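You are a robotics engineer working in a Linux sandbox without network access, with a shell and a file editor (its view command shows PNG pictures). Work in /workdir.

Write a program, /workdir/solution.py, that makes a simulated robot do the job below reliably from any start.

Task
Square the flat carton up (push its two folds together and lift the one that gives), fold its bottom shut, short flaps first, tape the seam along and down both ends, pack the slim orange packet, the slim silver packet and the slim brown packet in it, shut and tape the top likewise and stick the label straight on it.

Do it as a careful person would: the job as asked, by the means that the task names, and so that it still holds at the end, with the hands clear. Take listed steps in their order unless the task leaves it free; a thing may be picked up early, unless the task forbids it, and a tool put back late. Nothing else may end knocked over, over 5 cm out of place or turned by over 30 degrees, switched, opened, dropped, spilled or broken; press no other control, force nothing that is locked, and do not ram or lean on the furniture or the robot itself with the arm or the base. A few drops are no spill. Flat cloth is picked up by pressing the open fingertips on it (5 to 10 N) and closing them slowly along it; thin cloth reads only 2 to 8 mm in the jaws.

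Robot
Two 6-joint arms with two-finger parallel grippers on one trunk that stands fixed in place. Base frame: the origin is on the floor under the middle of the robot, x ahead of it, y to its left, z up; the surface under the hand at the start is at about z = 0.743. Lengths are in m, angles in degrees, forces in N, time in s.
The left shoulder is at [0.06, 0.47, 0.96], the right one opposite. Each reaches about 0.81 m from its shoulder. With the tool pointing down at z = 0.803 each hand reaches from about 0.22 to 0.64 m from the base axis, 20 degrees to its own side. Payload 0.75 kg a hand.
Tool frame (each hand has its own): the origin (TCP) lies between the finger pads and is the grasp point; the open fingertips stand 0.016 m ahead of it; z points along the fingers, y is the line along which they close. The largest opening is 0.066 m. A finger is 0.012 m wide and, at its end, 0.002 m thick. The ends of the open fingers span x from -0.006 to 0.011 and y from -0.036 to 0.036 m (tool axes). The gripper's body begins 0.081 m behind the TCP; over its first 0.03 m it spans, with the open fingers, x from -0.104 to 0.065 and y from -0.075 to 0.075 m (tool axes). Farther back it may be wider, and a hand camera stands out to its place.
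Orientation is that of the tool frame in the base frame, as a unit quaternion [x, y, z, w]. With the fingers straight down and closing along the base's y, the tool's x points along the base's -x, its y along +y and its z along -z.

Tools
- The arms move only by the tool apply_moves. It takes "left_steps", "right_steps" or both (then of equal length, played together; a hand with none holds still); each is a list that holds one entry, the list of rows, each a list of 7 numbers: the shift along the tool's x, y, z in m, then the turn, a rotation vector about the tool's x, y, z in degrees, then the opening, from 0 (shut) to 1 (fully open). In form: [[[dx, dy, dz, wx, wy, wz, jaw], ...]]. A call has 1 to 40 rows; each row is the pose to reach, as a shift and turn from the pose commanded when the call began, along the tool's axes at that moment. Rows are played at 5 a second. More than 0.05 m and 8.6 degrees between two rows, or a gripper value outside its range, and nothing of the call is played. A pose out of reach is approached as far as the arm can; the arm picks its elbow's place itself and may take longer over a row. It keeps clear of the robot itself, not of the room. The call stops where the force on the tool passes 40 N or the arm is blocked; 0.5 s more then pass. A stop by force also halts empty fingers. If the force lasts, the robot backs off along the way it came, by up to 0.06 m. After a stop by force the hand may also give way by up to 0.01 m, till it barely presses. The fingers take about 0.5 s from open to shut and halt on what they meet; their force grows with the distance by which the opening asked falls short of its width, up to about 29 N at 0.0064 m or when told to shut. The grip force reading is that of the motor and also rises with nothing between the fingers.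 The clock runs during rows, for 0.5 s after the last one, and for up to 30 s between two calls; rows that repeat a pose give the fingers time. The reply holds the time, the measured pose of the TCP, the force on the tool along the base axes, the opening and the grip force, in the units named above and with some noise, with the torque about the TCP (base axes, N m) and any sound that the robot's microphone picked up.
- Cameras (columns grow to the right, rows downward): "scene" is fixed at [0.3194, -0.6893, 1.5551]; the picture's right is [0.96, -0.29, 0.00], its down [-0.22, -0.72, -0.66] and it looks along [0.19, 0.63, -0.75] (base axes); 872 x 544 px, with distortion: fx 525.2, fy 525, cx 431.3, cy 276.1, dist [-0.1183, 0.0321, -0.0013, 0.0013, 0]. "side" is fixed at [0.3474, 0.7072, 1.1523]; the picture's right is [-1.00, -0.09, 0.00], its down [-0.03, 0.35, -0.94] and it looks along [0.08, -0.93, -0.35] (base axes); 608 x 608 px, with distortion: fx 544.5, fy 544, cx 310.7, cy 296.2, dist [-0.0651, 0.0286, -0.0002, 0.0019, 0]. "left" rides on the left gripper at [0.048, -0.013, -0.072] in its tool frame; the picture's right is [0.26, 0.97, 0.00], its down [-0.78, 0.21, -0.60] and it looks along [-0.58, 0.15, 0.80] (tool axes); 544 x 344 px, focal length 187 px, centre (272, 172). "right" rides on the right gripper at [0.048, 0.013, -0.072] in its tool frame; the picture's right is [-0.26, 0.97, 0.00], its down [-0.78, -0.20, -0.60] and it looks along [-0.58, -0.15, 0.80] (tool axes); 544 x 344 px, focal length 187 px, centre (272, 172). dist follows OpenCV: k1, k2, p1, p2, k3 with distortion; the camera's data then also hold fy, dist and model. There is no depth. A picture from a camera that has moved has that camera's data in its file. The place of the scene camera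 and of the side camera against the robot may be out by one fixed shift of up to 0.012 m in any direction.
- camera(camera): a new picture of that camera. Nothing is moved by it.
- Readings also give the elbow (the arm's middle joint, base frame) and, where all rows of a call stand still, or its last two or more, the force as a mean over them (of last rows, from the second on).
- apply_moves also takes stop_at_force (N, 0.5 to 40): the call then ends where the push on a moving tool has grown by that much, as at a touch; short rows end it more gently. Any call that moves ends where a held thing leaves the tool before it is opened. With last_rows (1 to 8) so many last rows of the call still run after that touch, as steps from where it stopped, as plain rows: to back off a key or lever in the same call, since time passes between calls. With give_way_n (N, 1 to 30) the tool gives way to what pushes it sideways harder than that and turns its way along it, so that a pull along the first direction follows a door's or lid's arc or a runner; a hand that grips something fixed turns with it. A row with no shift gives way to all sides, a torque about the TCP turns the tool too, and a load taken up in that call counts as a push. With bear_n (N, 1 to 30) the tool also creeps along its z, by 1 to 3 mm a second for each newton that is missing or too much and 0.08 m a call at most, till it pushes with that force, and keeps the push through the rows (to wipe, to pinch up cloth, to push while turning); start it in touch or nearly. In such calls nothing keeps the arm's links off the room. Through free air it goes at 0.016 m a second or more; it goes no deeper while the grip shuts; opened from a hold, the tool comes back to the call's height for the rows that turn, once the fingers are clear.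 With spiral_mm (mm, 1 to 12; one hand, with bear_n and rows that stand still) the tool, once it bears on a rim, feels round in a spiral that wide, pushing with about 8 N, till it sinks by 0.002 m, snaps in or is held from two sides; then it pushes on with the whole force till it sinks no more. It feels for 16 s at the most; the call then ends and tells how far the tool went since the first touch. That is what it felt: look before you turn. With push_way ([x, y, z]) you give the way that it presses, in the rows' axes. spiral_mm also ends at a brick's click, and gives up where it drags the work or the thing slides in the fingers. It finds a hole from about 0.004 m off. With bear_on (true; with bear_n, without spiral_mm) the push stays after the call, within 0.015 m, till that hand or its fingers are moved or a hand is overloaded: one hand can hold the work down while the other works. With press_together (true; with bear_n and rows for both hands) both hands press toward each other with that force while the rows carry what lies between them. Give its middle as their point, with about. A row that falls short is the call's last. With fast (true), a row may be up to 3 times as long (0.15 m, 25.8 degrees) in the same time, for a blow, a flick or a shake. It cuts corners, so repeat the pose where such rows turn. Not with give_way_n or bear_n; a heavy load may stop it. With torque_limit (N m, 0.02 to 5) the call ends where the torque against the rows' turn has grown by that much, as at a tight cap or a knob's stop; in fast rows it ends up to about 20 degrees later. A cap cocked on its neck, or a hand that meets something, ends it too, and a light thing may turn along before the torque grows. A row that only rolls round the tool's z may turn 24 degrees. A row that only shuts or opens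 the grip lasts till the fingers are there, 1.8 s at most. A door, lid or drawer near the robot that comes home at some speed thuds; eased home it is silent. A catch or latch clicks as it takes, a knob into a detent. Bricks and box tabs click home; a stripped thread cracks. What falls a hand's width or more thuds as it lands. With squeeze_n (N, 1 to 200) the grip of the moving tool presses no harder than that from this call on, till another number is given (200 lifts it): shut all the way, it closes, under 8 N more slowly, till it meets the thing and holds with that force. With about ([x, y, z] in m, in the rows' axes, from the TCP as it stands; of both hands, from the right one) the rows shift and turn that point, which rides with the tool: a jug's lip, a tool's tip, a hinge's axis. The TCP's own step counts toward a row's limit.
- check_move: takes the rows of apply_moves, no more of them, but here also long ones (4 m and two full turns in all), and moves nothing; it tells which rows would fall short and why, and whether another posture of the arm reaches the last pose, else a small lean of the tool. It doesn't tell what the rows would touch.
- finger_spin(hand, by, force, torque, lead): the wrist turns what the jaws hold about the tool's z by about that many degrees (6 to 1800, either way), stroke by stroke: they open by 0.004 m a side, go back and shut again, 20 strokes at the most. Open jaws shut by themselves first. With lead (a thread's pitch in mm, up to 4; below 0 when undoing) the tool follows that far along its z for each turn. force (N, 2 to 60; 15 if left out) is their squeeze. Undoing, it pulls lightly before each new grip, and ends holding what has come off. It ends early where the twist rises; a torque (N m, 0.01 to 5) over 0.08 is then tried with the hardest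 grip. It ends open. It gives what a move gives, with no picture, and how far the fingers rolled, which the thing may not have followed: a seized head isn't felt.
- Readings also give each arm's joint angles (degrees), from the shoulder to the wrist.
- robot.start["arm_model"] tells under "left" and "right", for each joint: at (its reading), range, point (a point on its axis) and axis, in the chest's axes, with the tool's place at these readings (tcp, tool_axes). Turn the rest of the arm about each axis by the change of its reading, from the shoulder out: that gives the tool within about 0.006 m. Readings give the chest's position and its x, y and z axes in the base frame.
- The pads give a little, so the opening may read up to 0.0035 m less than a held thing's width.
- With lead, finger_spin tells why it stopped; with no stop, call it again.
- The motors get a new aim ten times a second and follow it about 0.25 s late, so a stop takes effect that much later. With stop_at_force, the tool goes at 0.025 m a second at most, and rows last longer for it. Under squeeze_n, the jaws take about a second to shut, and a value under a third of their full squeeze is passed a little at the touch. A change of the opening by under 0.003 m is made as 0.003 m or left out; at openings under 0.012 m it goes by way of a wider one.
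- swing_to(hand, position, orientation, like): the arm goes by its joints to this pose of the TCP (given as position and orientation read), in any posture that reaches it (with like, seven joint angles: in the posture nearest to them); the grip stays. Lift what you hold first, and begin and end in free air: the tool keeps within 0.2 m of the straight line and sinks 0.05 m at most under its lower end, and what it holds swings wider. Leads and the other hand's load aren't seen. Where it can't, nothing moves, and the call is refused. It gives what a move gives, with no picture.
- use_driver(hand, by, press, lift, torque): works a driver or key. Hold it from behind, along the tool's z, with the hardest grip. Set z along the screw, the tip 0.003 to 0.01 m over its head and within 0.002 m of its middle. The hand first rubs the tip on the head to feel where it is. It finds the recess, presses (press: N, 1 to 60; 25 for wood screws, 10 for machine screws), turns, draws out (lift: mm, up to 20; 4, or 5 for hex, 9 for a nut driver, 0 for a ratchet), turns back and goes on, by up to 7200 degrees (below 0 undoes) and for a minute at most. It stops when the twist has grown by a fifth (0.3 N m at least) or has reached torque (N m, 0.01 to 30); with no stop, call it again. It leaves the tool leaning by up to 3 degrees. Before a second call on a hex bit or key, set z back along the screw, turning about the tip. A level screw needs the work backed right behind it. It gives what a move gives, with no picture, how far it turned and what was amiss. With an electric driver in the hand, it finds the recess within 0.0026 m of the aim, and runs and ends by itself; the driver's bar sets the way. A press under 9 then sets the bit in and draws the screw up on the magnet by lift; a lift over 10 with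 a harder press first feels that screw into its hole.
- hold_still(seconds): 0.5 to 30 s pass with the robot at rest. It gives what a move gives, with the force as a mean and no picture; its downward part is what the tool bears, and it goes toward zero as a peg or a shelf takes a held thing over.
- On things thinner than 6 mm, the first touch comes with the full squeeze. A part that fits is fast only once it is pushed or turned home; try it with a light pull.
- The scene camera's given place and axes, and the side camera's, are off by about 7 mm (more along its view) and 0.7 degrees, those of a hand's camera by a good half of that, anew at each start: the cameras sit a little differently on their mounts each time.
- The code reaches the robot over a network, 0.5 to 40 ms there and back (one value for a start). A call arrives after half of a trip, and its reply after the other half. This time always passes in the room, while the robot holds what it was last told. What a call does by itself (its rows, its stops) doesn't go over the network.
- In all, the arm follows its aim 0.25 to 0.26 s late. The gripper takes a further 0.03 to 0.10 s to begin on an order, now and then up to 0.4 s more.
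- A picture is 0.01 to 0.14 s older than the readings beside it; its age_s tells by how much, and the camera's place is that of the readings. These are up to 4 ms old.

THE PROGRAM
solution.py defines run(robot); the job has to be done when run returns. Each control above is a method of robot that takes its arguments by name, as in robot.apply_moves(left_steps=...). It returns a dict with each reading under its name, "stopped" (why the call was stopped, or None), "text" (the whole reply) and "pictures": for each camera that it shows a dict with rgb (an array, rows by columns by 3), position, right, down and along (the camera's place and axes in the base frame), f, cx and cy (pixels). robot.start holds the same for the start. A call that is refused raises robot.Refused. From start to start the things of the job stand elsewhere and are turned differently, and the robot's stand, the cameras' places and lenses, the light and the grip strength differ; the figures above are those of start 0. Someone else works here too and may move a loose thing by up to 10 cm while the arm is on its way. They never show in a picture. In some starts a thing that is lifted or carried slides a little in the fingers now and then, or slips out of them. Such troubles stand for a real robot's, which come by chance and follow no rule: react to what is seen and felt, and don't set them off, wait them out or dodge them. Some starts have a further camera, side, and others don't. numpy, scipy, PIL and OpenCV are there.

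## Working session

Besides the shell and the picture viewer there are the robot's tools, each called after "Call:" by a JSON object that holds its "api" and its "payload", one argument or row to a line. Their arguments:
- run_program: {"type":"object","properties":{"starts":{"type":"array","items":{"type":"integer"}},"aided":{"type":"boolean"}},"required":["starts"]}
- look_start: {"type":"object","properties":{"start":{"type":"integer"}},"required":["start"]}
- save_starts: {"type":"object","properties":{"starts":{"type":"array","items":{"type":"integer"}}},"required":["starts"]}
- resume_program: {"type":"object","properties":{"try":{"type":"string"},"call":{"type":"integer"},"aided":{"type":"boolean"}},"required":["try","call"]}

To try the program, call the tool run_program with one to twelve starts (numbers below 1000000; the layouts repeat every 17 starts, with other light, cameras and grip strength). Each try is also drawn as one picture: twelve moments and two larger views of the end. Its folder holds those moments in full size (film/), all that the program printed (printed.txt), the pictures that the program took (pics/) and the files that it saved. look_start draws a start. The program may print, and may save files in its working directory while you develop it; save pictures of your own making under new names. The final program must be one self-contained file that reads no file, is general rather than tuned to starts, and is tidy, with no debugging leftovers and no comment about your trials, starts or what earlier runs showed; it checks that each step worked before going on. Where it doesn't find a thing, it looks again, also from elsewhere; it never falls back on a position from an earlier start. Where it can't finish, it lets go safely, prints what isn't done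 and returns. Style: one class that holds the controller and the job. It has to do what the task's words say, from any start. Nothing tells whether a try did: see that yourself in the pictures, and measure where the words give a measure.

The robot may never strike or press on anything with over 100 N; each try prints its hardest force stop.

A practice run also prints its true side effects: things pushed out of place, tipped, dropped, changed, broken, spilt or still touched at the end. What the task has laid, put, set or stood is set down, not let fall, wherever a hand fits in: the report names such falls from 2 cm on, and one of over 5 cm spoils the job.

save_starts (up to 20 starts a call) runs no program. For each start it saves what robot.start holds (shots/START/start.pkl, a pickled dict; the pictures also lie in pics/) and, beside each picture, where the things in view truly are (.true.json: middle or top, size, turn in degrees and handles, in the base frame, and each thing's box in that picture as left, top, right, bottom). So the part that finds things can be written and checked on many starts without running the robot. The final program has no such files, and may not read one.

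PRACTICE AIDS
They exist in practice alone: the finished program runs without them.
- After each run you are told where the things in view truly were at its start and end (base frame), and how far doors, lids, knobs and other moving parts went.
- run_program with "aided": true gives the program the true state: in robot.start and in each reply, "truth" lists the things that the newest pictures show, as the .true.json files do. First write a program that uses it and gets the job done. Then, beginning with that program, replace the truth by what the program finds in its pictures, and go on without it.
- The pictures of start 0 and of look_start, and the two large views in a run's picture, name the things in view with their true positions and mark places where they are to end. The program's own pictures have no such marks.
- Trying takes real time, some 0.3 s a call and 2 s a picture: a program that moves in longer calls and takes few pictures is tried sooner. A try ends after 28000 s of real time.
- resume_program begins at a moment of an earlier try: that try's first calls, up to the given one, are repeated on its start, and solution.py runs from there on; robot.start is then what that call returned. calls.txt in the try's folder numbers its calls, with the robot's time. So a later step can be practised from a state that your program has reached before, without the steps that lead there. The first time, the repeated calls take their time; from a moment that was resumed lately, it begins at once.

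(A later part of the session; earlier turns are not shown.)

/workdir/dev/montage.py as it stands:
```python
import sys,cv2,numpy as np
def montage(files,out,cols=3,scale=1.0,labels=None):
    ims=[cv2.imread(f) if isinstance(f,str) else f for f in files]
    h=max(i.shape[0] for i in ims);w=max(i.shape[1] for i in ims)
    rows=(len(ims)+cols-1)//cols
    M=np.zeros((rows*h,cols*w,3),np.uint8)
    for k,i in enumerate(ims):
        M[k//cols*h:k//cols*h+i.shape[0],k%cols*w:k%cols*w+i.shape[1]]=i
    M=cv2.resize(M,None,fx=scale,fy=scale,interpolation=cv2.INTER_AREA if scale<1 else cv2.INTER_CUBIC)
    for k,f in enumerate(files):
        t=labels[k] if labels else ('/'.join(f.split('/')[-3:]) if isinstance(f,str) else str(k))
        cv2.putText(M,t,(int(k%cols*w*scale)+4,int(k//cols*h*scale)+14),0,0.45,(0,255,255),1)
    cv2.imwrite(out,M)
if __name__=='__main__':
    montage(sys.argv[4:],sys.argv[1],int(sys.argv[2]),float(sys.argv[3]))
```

View /tmp/inbox.png

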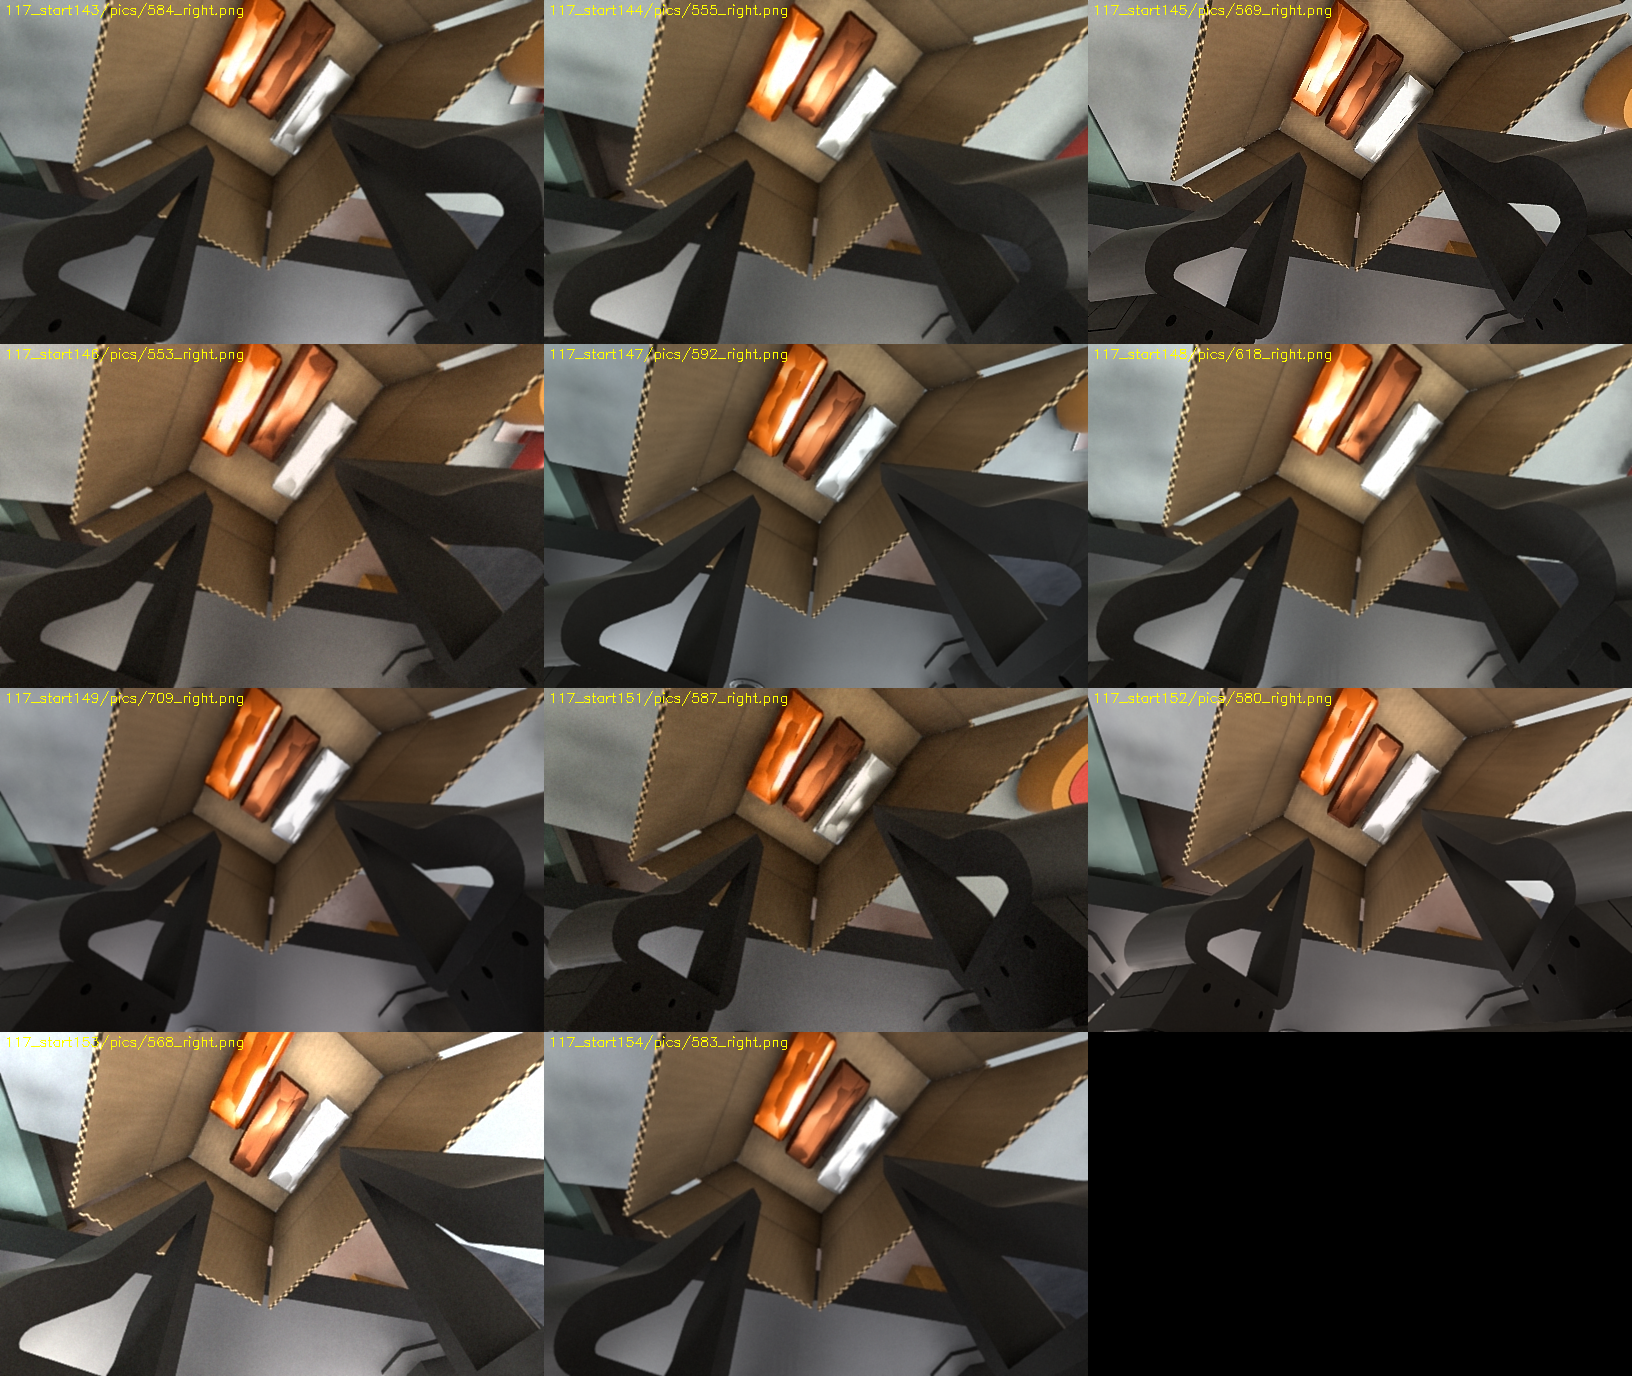

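View /tmp/bot.png

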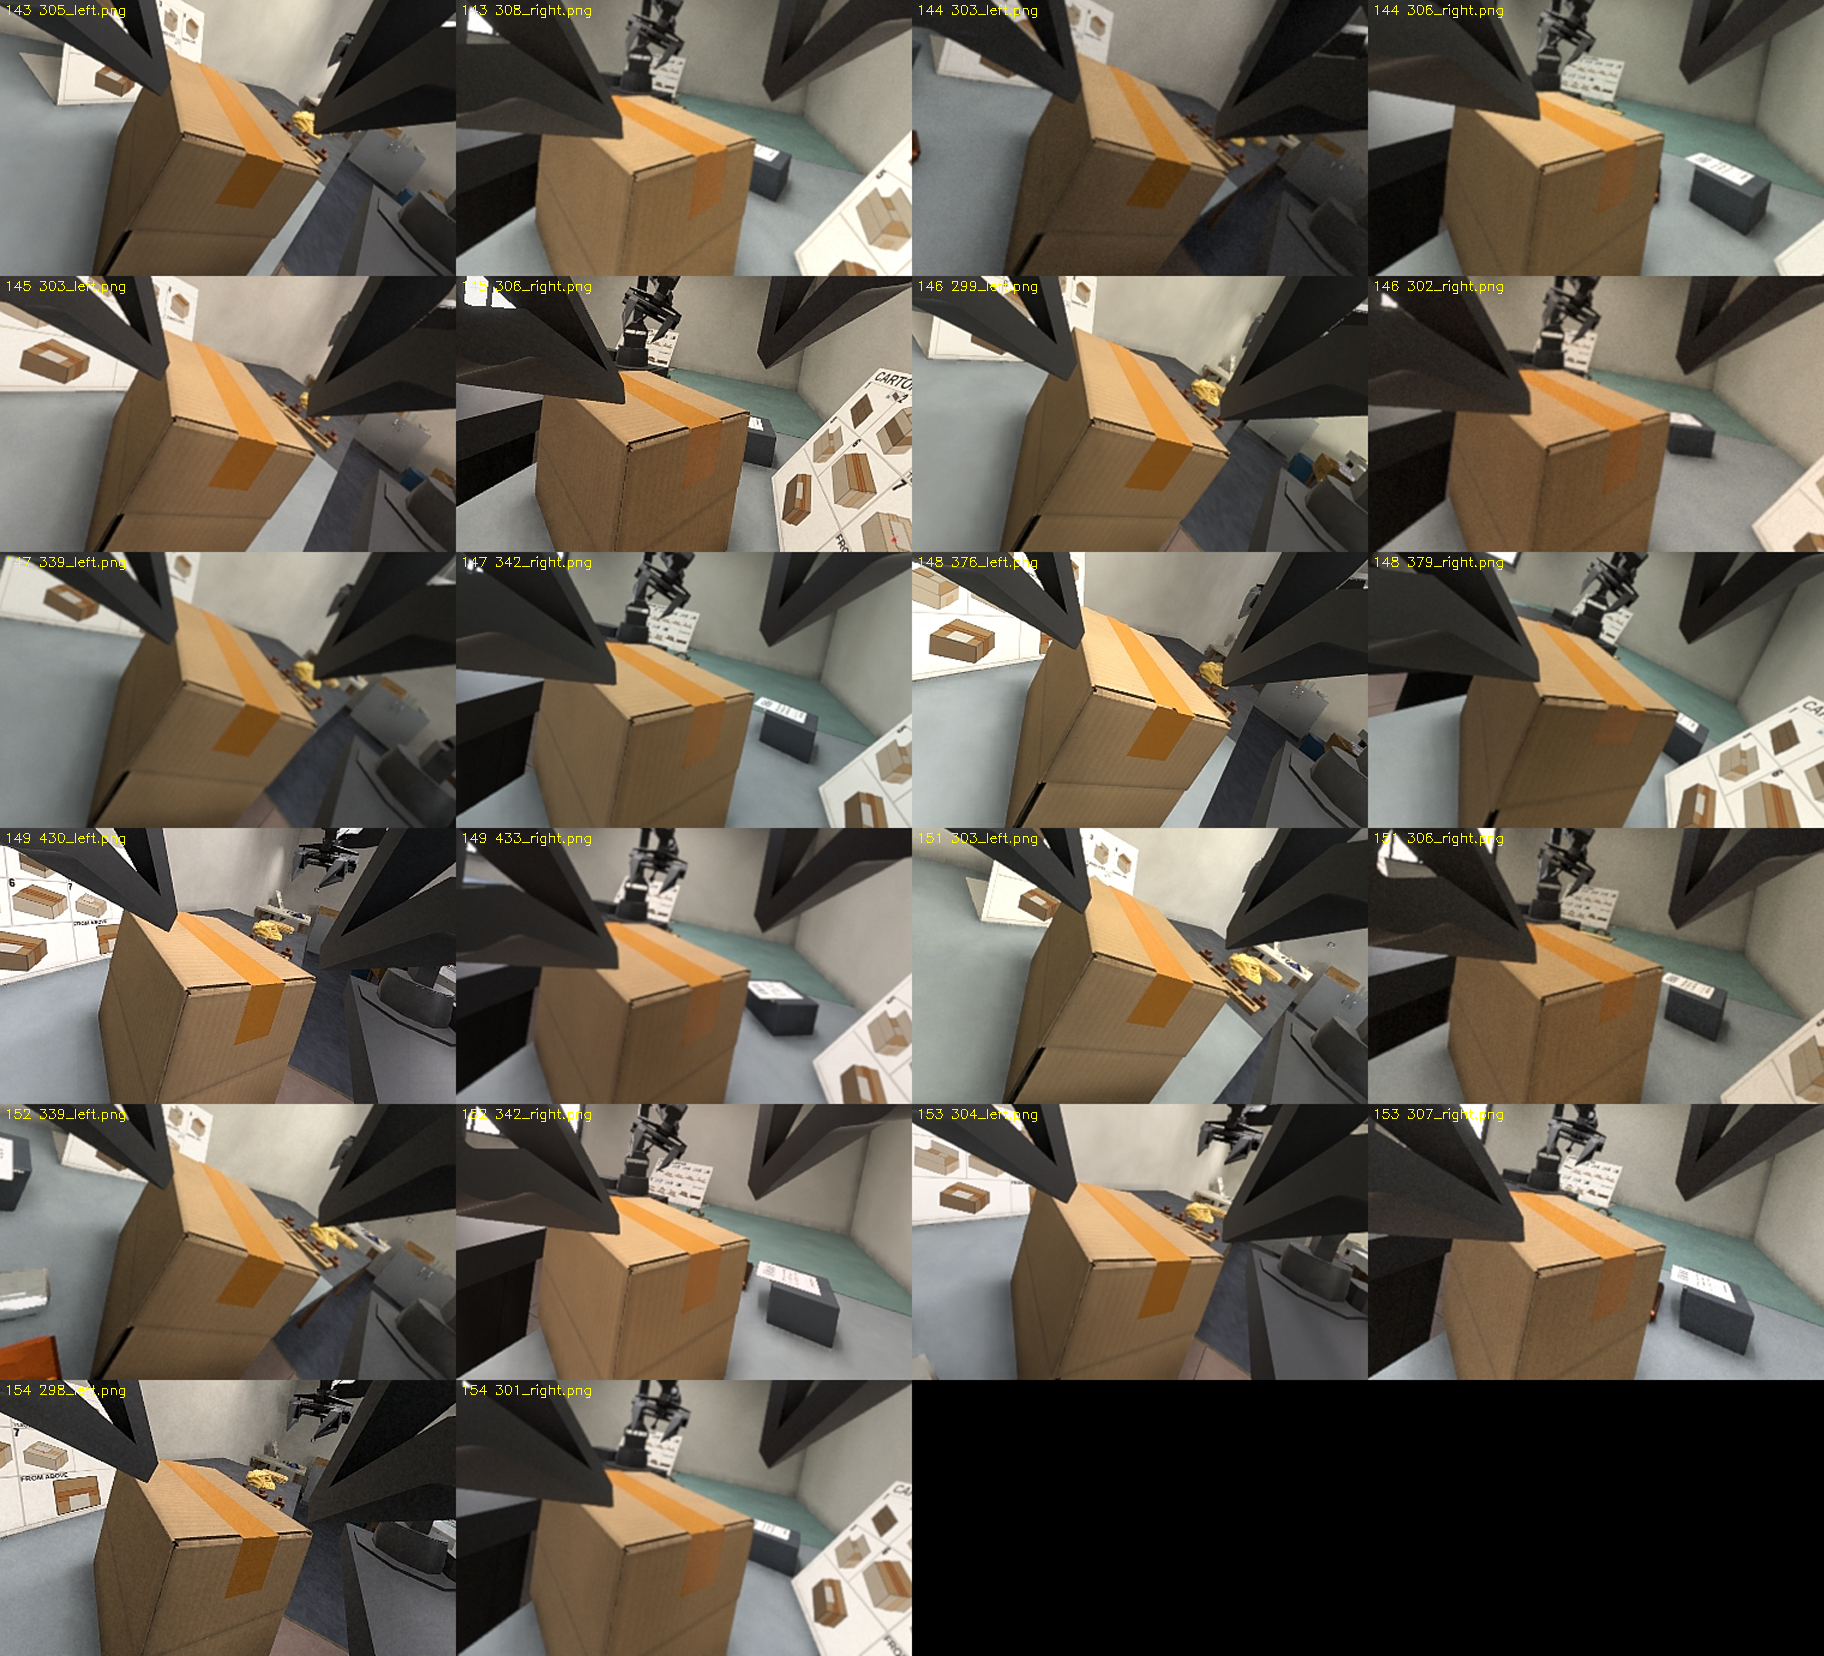

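View /tmp/top.png

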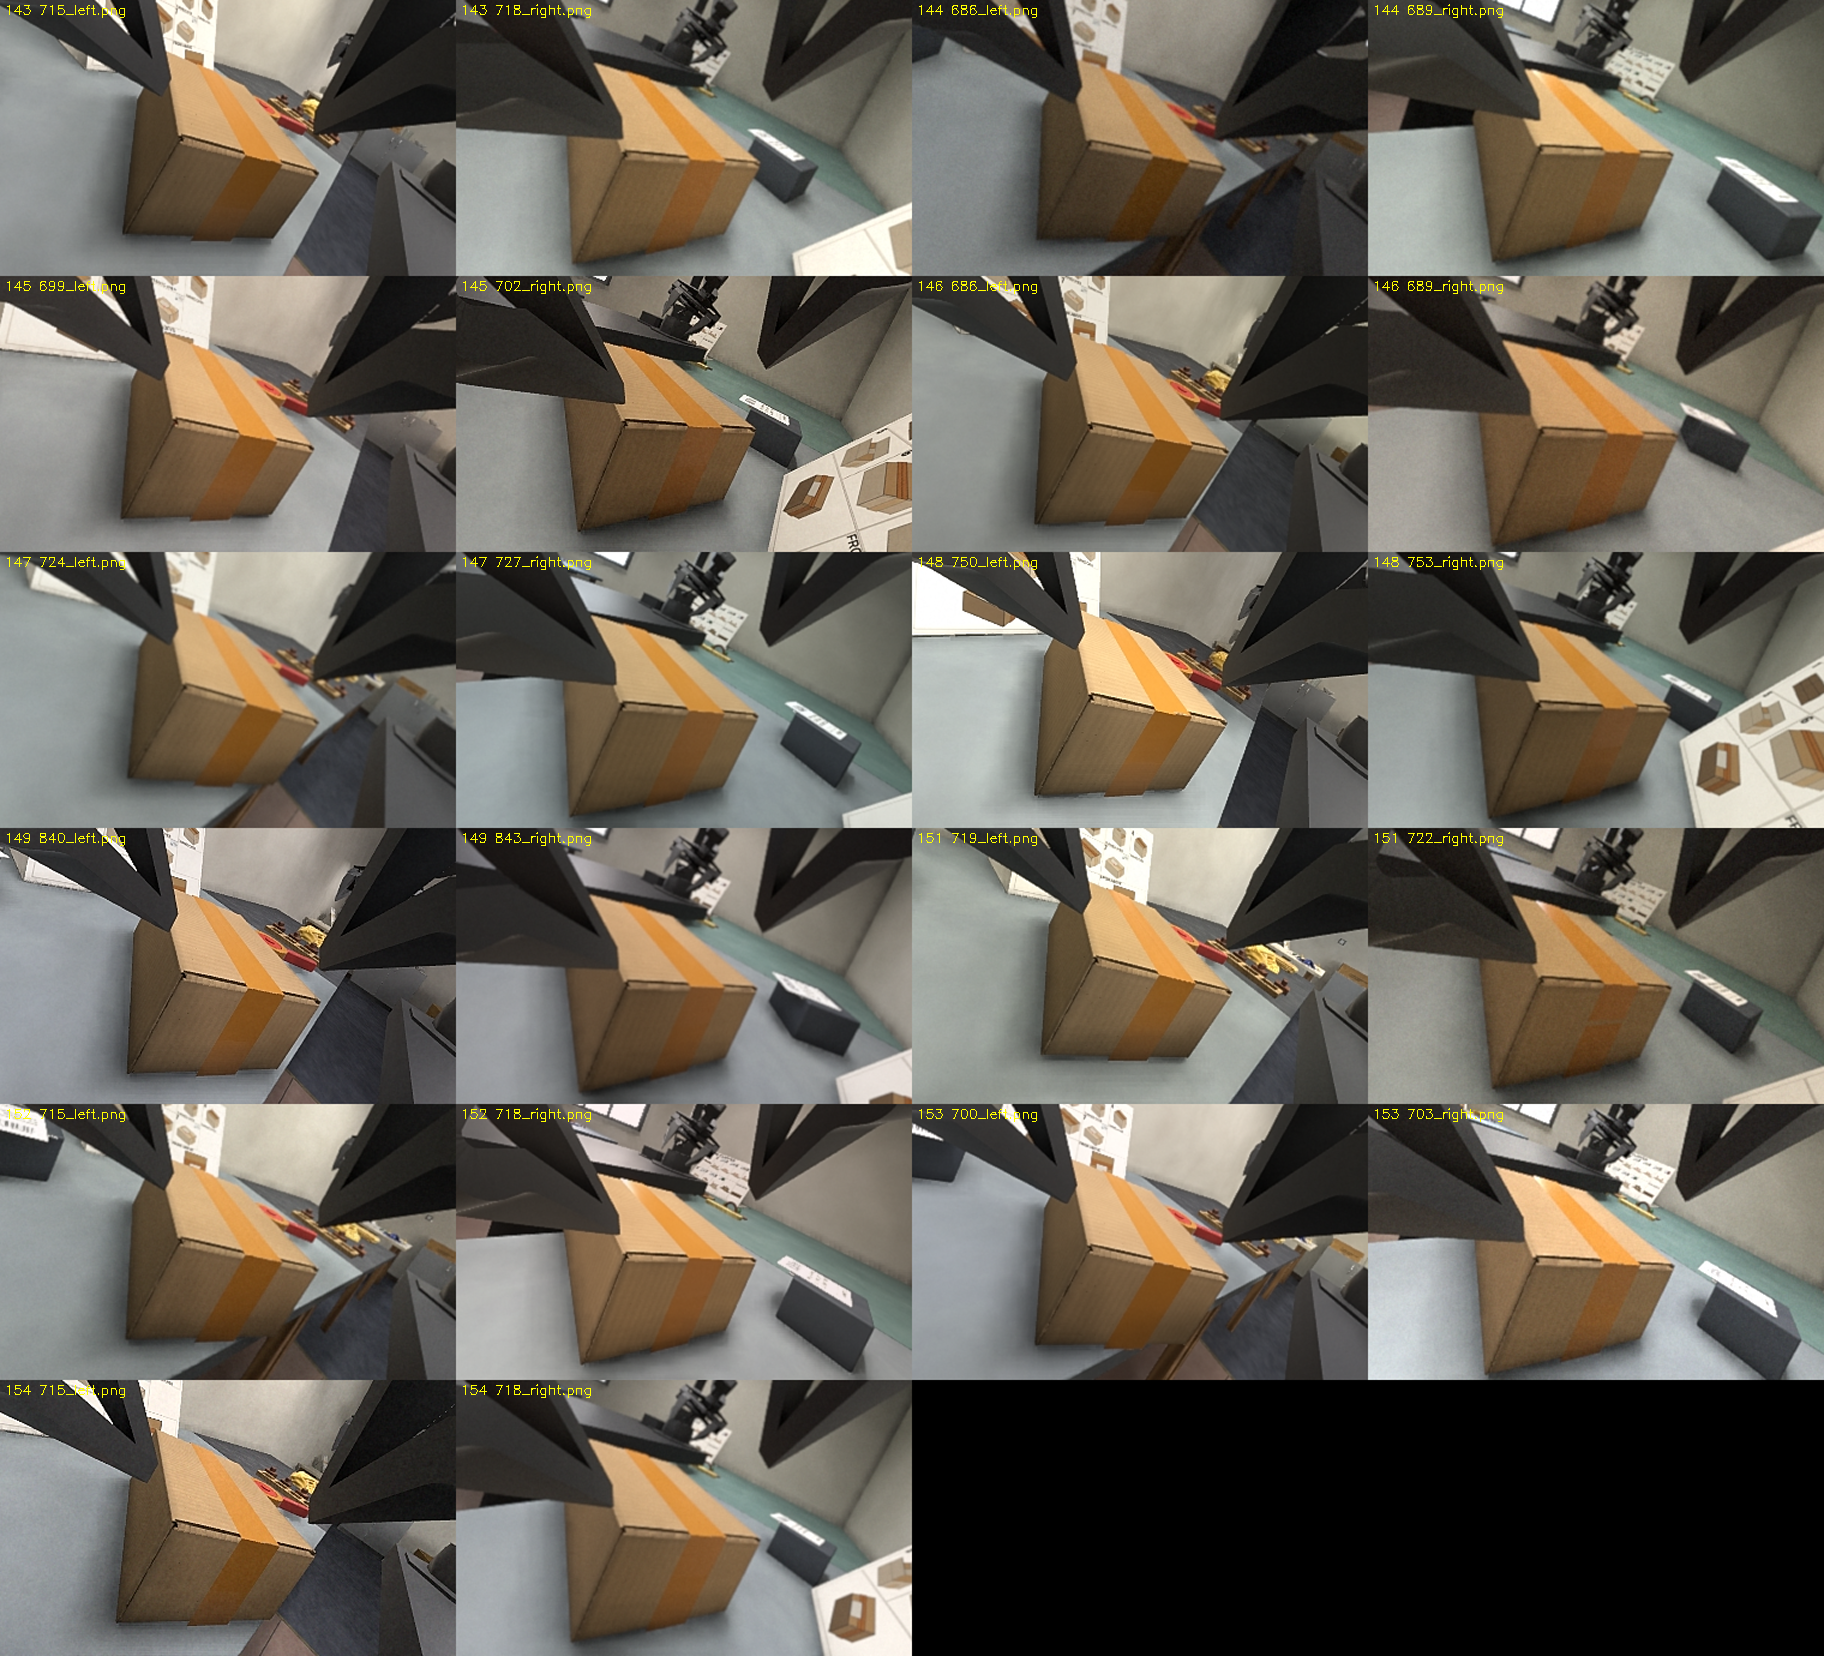

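```bash
cd /workdir; head -5 runs/117_start148/calls.txt | cut -c1-200; grep -n -i -B2 -A3 "left the tool" runs/117_start148/calls.txt runs/117_start149/calls.txt | cut -c1-300; grep -il thud runs/117_*/calls.txt; cat > /tmp/v3.py <<'E'
import glob
key=lambda x:int(x.split('/')[-1].split('_')[0])
for s,a,b in (('148',230,275),('149',290,345),('149',560,660)):
    print(s,[f.split('/')[-1][:-4] for f in sorted(glob.glob('/workdir/runs/117_start%s/pics/*.png'%s),key=key) if a<=key(f)<=b])
E
python3 /tmp/v3.py; sed -n 1346,1381p solution.py; sed -n 578,615p solution.py
```

```text
1 2.6 s apply_moves
2 2.6 s camera
3 2.7 s camera
4 6.5 s apply_moves
5 6.5 s camera
148 ['230_left', '231_right', '232_scene', '234_right', '235_scene', '251_left', '252_right', '253_scene', '254_left', '255_right', '256_scene', '259_left', '262_right', '263_scene', '266_right', '269_right', '272_right', '273_scene', '275_right']
149 ['295_left', '296_right', '297_scene', '298_left', '299_right', '300_scene', '303_left', '306_right', '307_scene', '317_left', '318_right', '319_scene', '320_left', '321_right', '322_scene', '325_left', '328_right', '329_scene', '332_right', '335_right', '338_right', '339_scene', '342_left', '343_right', '344_scene']
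149 ['562_right', '565_left', '566_right', '567_scene', '570_left', '573_left', '576_left', '577_scene', '580_left', '585_left', '597_left', '598_right', '599_scene', '602_right', '605_left', '606_right', '607_scene', '610_left', '613_left', '616_left', '617_scene', '620_left', '625_left', '630_left', '631_right', '632_scene', '643_left', '644_right', '645_scene', '648_right', '660_left']
    def pack(self, colour, side, option):
        """Take a packet by its sides and lay it lengthwise in the box, a little to one side of the middle."""
        off_centre, spin, lean = option["left"]
        held = turn(Z, spin) @ shift(-off_centre)

        def grasp(frame, up, lean=lean):
            return tip_at(frame, (0, 0, 0.008 + up), aim((sin(lean), 0, -cos(lean)), -X))

        self.jaw["left"] = 1.0
        self.obstacles["box"] = (self.box, np.array([HALF_LENGTH, HALF_WIDTH, RIM]) + 0.015)
        self.travel(left=grasp(self.packet @ held, 0.2))
        self.move(left=grasp(self.packet @ held @ shift(-0.04), 0.1, 8))
        self.require(self.room or self.find_packet(colour, self.look("left"), 0.1, range(-16, 17, 8)) < 0.025,
                     f"the {colour} packet was moved")
        packet = self.packet @ held
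        self.move(left=grasp(packet, 0.025))
        self.settle("left")
        self.move(speed=0.025, wary=True, left=grasp(packet, 0))
        self.grip("left", 0, 9)
        self.require(0.04 < self.width("left") < 0.06, f"the fingers missed the {colour} packet")
        doubt = f"the fingers may have the {colour} packet by its end only"
        self.require(self.trouble == doubt or self.holds_middle(packet), doubt)
        self.lift("left", grasp(packet, 0.1), shift(min(0.0, 0.45 - packet[0, 3])) @ grasp(packet, 0.21))
        self.travel(speed=0.12, left=grasp(self.floor() @ shift(-0.1, 0.2), 0.245))
        del self.obstacles["box"]
        self.move(left=grasp(self.floor() @ shift(-0.065), 0.24))
        self.find_box()
        bed = self.floor()
        self.move(left=[grasp(bed @ shift(-0.03), 0.18), grasp(bed @ shift(-0.013), 0.13)])
        self.move(speed=0.025, wary=True, left=[grasp(bed, 0.09), grasp(bed @ shift(y=0.005 * side), 0.035)])
        self.settle("left")
        self.move(speed=0.025, left=grasp(bed @ shift(y=0.005 * side), 0.009))
        self.require(self.width("left") > 0.04, f"the {colour} packet slipped from the fingers")
        self.grip("left", 0.058)
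        self.move(left=[grasp(bed, 0.09), grasp(bed @ shift(-0.05), 0.2)])

        self.travel(**tools)

    def lift(self, hand, *tools):
        """Lift what a hand holds through some poses, and remember the way back."""
        self.way_back[hand] = [shift(z=0.001) @ self.goal(hand)]
        for tool in tools:
            self.move(**{hand: tool})
            self.way_back[hand].insert(0, tool)

    def let_go(self, hand):
        self.press(**{hand: 0 * Z})
        self.grip(hand, self.width(hand) + 0.03)
        self.move(**{hand: shift(z=0.04) @ self.goal(hand) @ shift(z=-0.02)})
        self.rise(0.18, [hand])

    def set_down(self, hand):
        """Put what a hand has lifted back where it was taken from."""
        self.travel(**{hand: self.way_back[hand][0]})
        self.move(**{hand: self.way_back[hand]})
        self.let_go(hand)

    def recover(self):
        """After a mishap: let go, draw back, and put back what the hands carry."""
        self.obstacles.pop("box", None)
        self.way_back = {hand: way for hand, way in self.way_back.items()
                         if self.jaw[hand] == 0 and self.width(hand) > 0.012}
        self.relax()
        self.press(left=0 * Z, right=0 * Z)
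        free = [hand for hand in HANDS if hand not in self.way_back]
        for hand in free:
            self.grip(hand, self.width(hand) + 0.015)
        self.rise(0.27)
        self.stand_by(np.array([0.42, 0, self.table]), 0.33, free)
        self.anchor()
        for hand in list(self.way_back):
            self.set_down(hand)

    # ------------------------------------------------------------ seeing
```

```bash
cd /workdir; A=runs/117_start148/pics; B=runs/117_start149/pics; sed -n 235,246p runs/117_start148/calls.txt; echo; sed -n 580,592p runs/117_start149/calls.txt; sed -n 1186,1199p solution.py; sed -n 1259,1265p solution.py; python3 dev/montage.py /tmp/m.png 3 0.7 $A/235_scene.png $A/253_scene.png $A/269_right.png $B/577_scene.png $B/585_left.png $B/599_scene.png $B/602_right.png $B/303_left.png $B/306_right.png
```

```text
235 402.9 s hold_still
236 402.9 s camera
237 402.9 s camera
238 405.7 s apply_moves
239 406.8 s hold_still
240 406.8 s camera
241 409.8 s apply_moves
242 410.8 s hold_still
243 410.8 s camera
244 412.2 s apply_moves
245 413.2 s hold_still
246 413.2 s camera

580 906.0 s hold_still
581 906.0 s camera
582 907.8 s apply_moves
583 908.8 s hold_still
584 908.8 s camera
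585 910.2 s apply_moves
586 911.2 s hold_still
587 911.2 s camera
588 911.2 s camera
589 915.0 s apply_moves
590 916.8 s apply_moves
591 916.8 s camera
592 918.4 s apply_moves
    def grasp_gun(self, x, roll, lean, spin):
        self.hold, self.jaw["right"] = self.gun_hold(x, roll, lean, spin), 0.8
        looking = self.gun_hold(x, roll, lean if spin else max(lean, 25), spin)
        self.travel(right=shift(z=0.14) @ self.gun @ looking @ shift(z=-0.04))
        self.require(self.room or self.find_gun(self.look("right", "scene"), 0.12, range(-30, 31, 6),
                                                [self.gun_shape]) < 0.025, "the tape gun was moved")
        self.move(right=[shift(z=0.04) @ self.gun @ self.hold, self.gun @ self.hold])
        self.settle("right")
        self.grip("right", 0)
        self.require(0.015 < self.width("right") < 0.035, "the fingers missed the gun's handle")
        del self.obstacles["tape roll"]
        if self.gun_home is None:
            self.gun_home = self.gun

    def take_gun(self):
        """Lift the gun level: the hand leans so far that the handle's end lies against it."""
        self.grasp_gun(0, 0, 35, 0)
        self.hold, self.push["right"] = self.gun_hold(0, 0, GUN_SAG, 0), 3 * Z
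        self.lift("right", *(shift(z=height) @ self.gun @ self.hold for height in (0.03, 0.28)))
        self.measure_hold()
```

View /tmp/m.png

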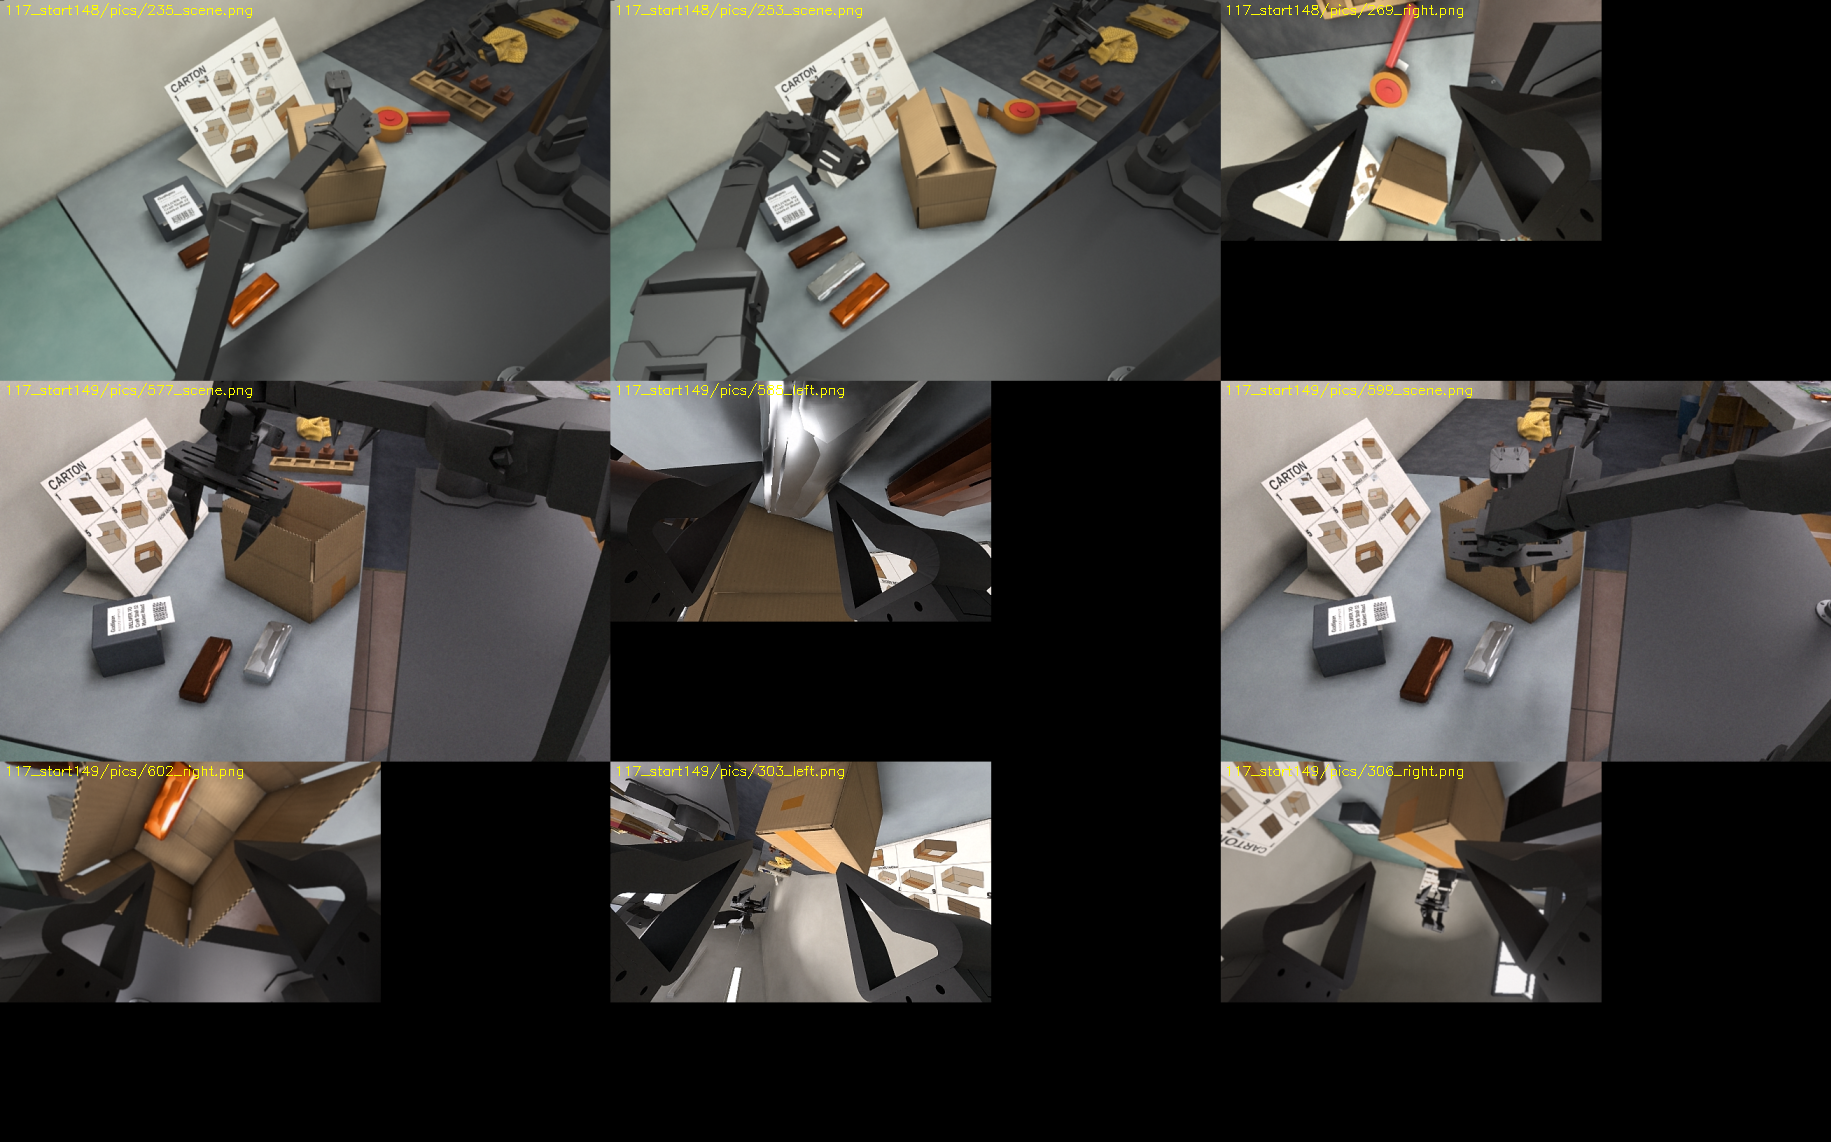

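```bash
cd /workdir; cmp solution.py runs/117_start154/solution.py && echo same-as-run; python3 -m py_compile solution.py && echo compiles; grep -n -E "^(import|from|class) " solution.py; grep -n -i -E "\bopen\(|imread|imwrite|pickle|truth|\.save|TODO|debug" solution.py; grep -n "print(" solution.py
```

```text
same-as-run
compiles
5:import copy
6:import itertools
8:import cv2
9:import numpy as np
10:from scipy.optimize import least_squares
11:from scipy.spatial.transform import Rotation
336:class CartonPacker:
1599:            print(f"Couldn't {name}: {trouble}")
1616:        print("Not done: " + "; ".join(step[0] for step in steps) if steps else "The parcel is finished.")
```

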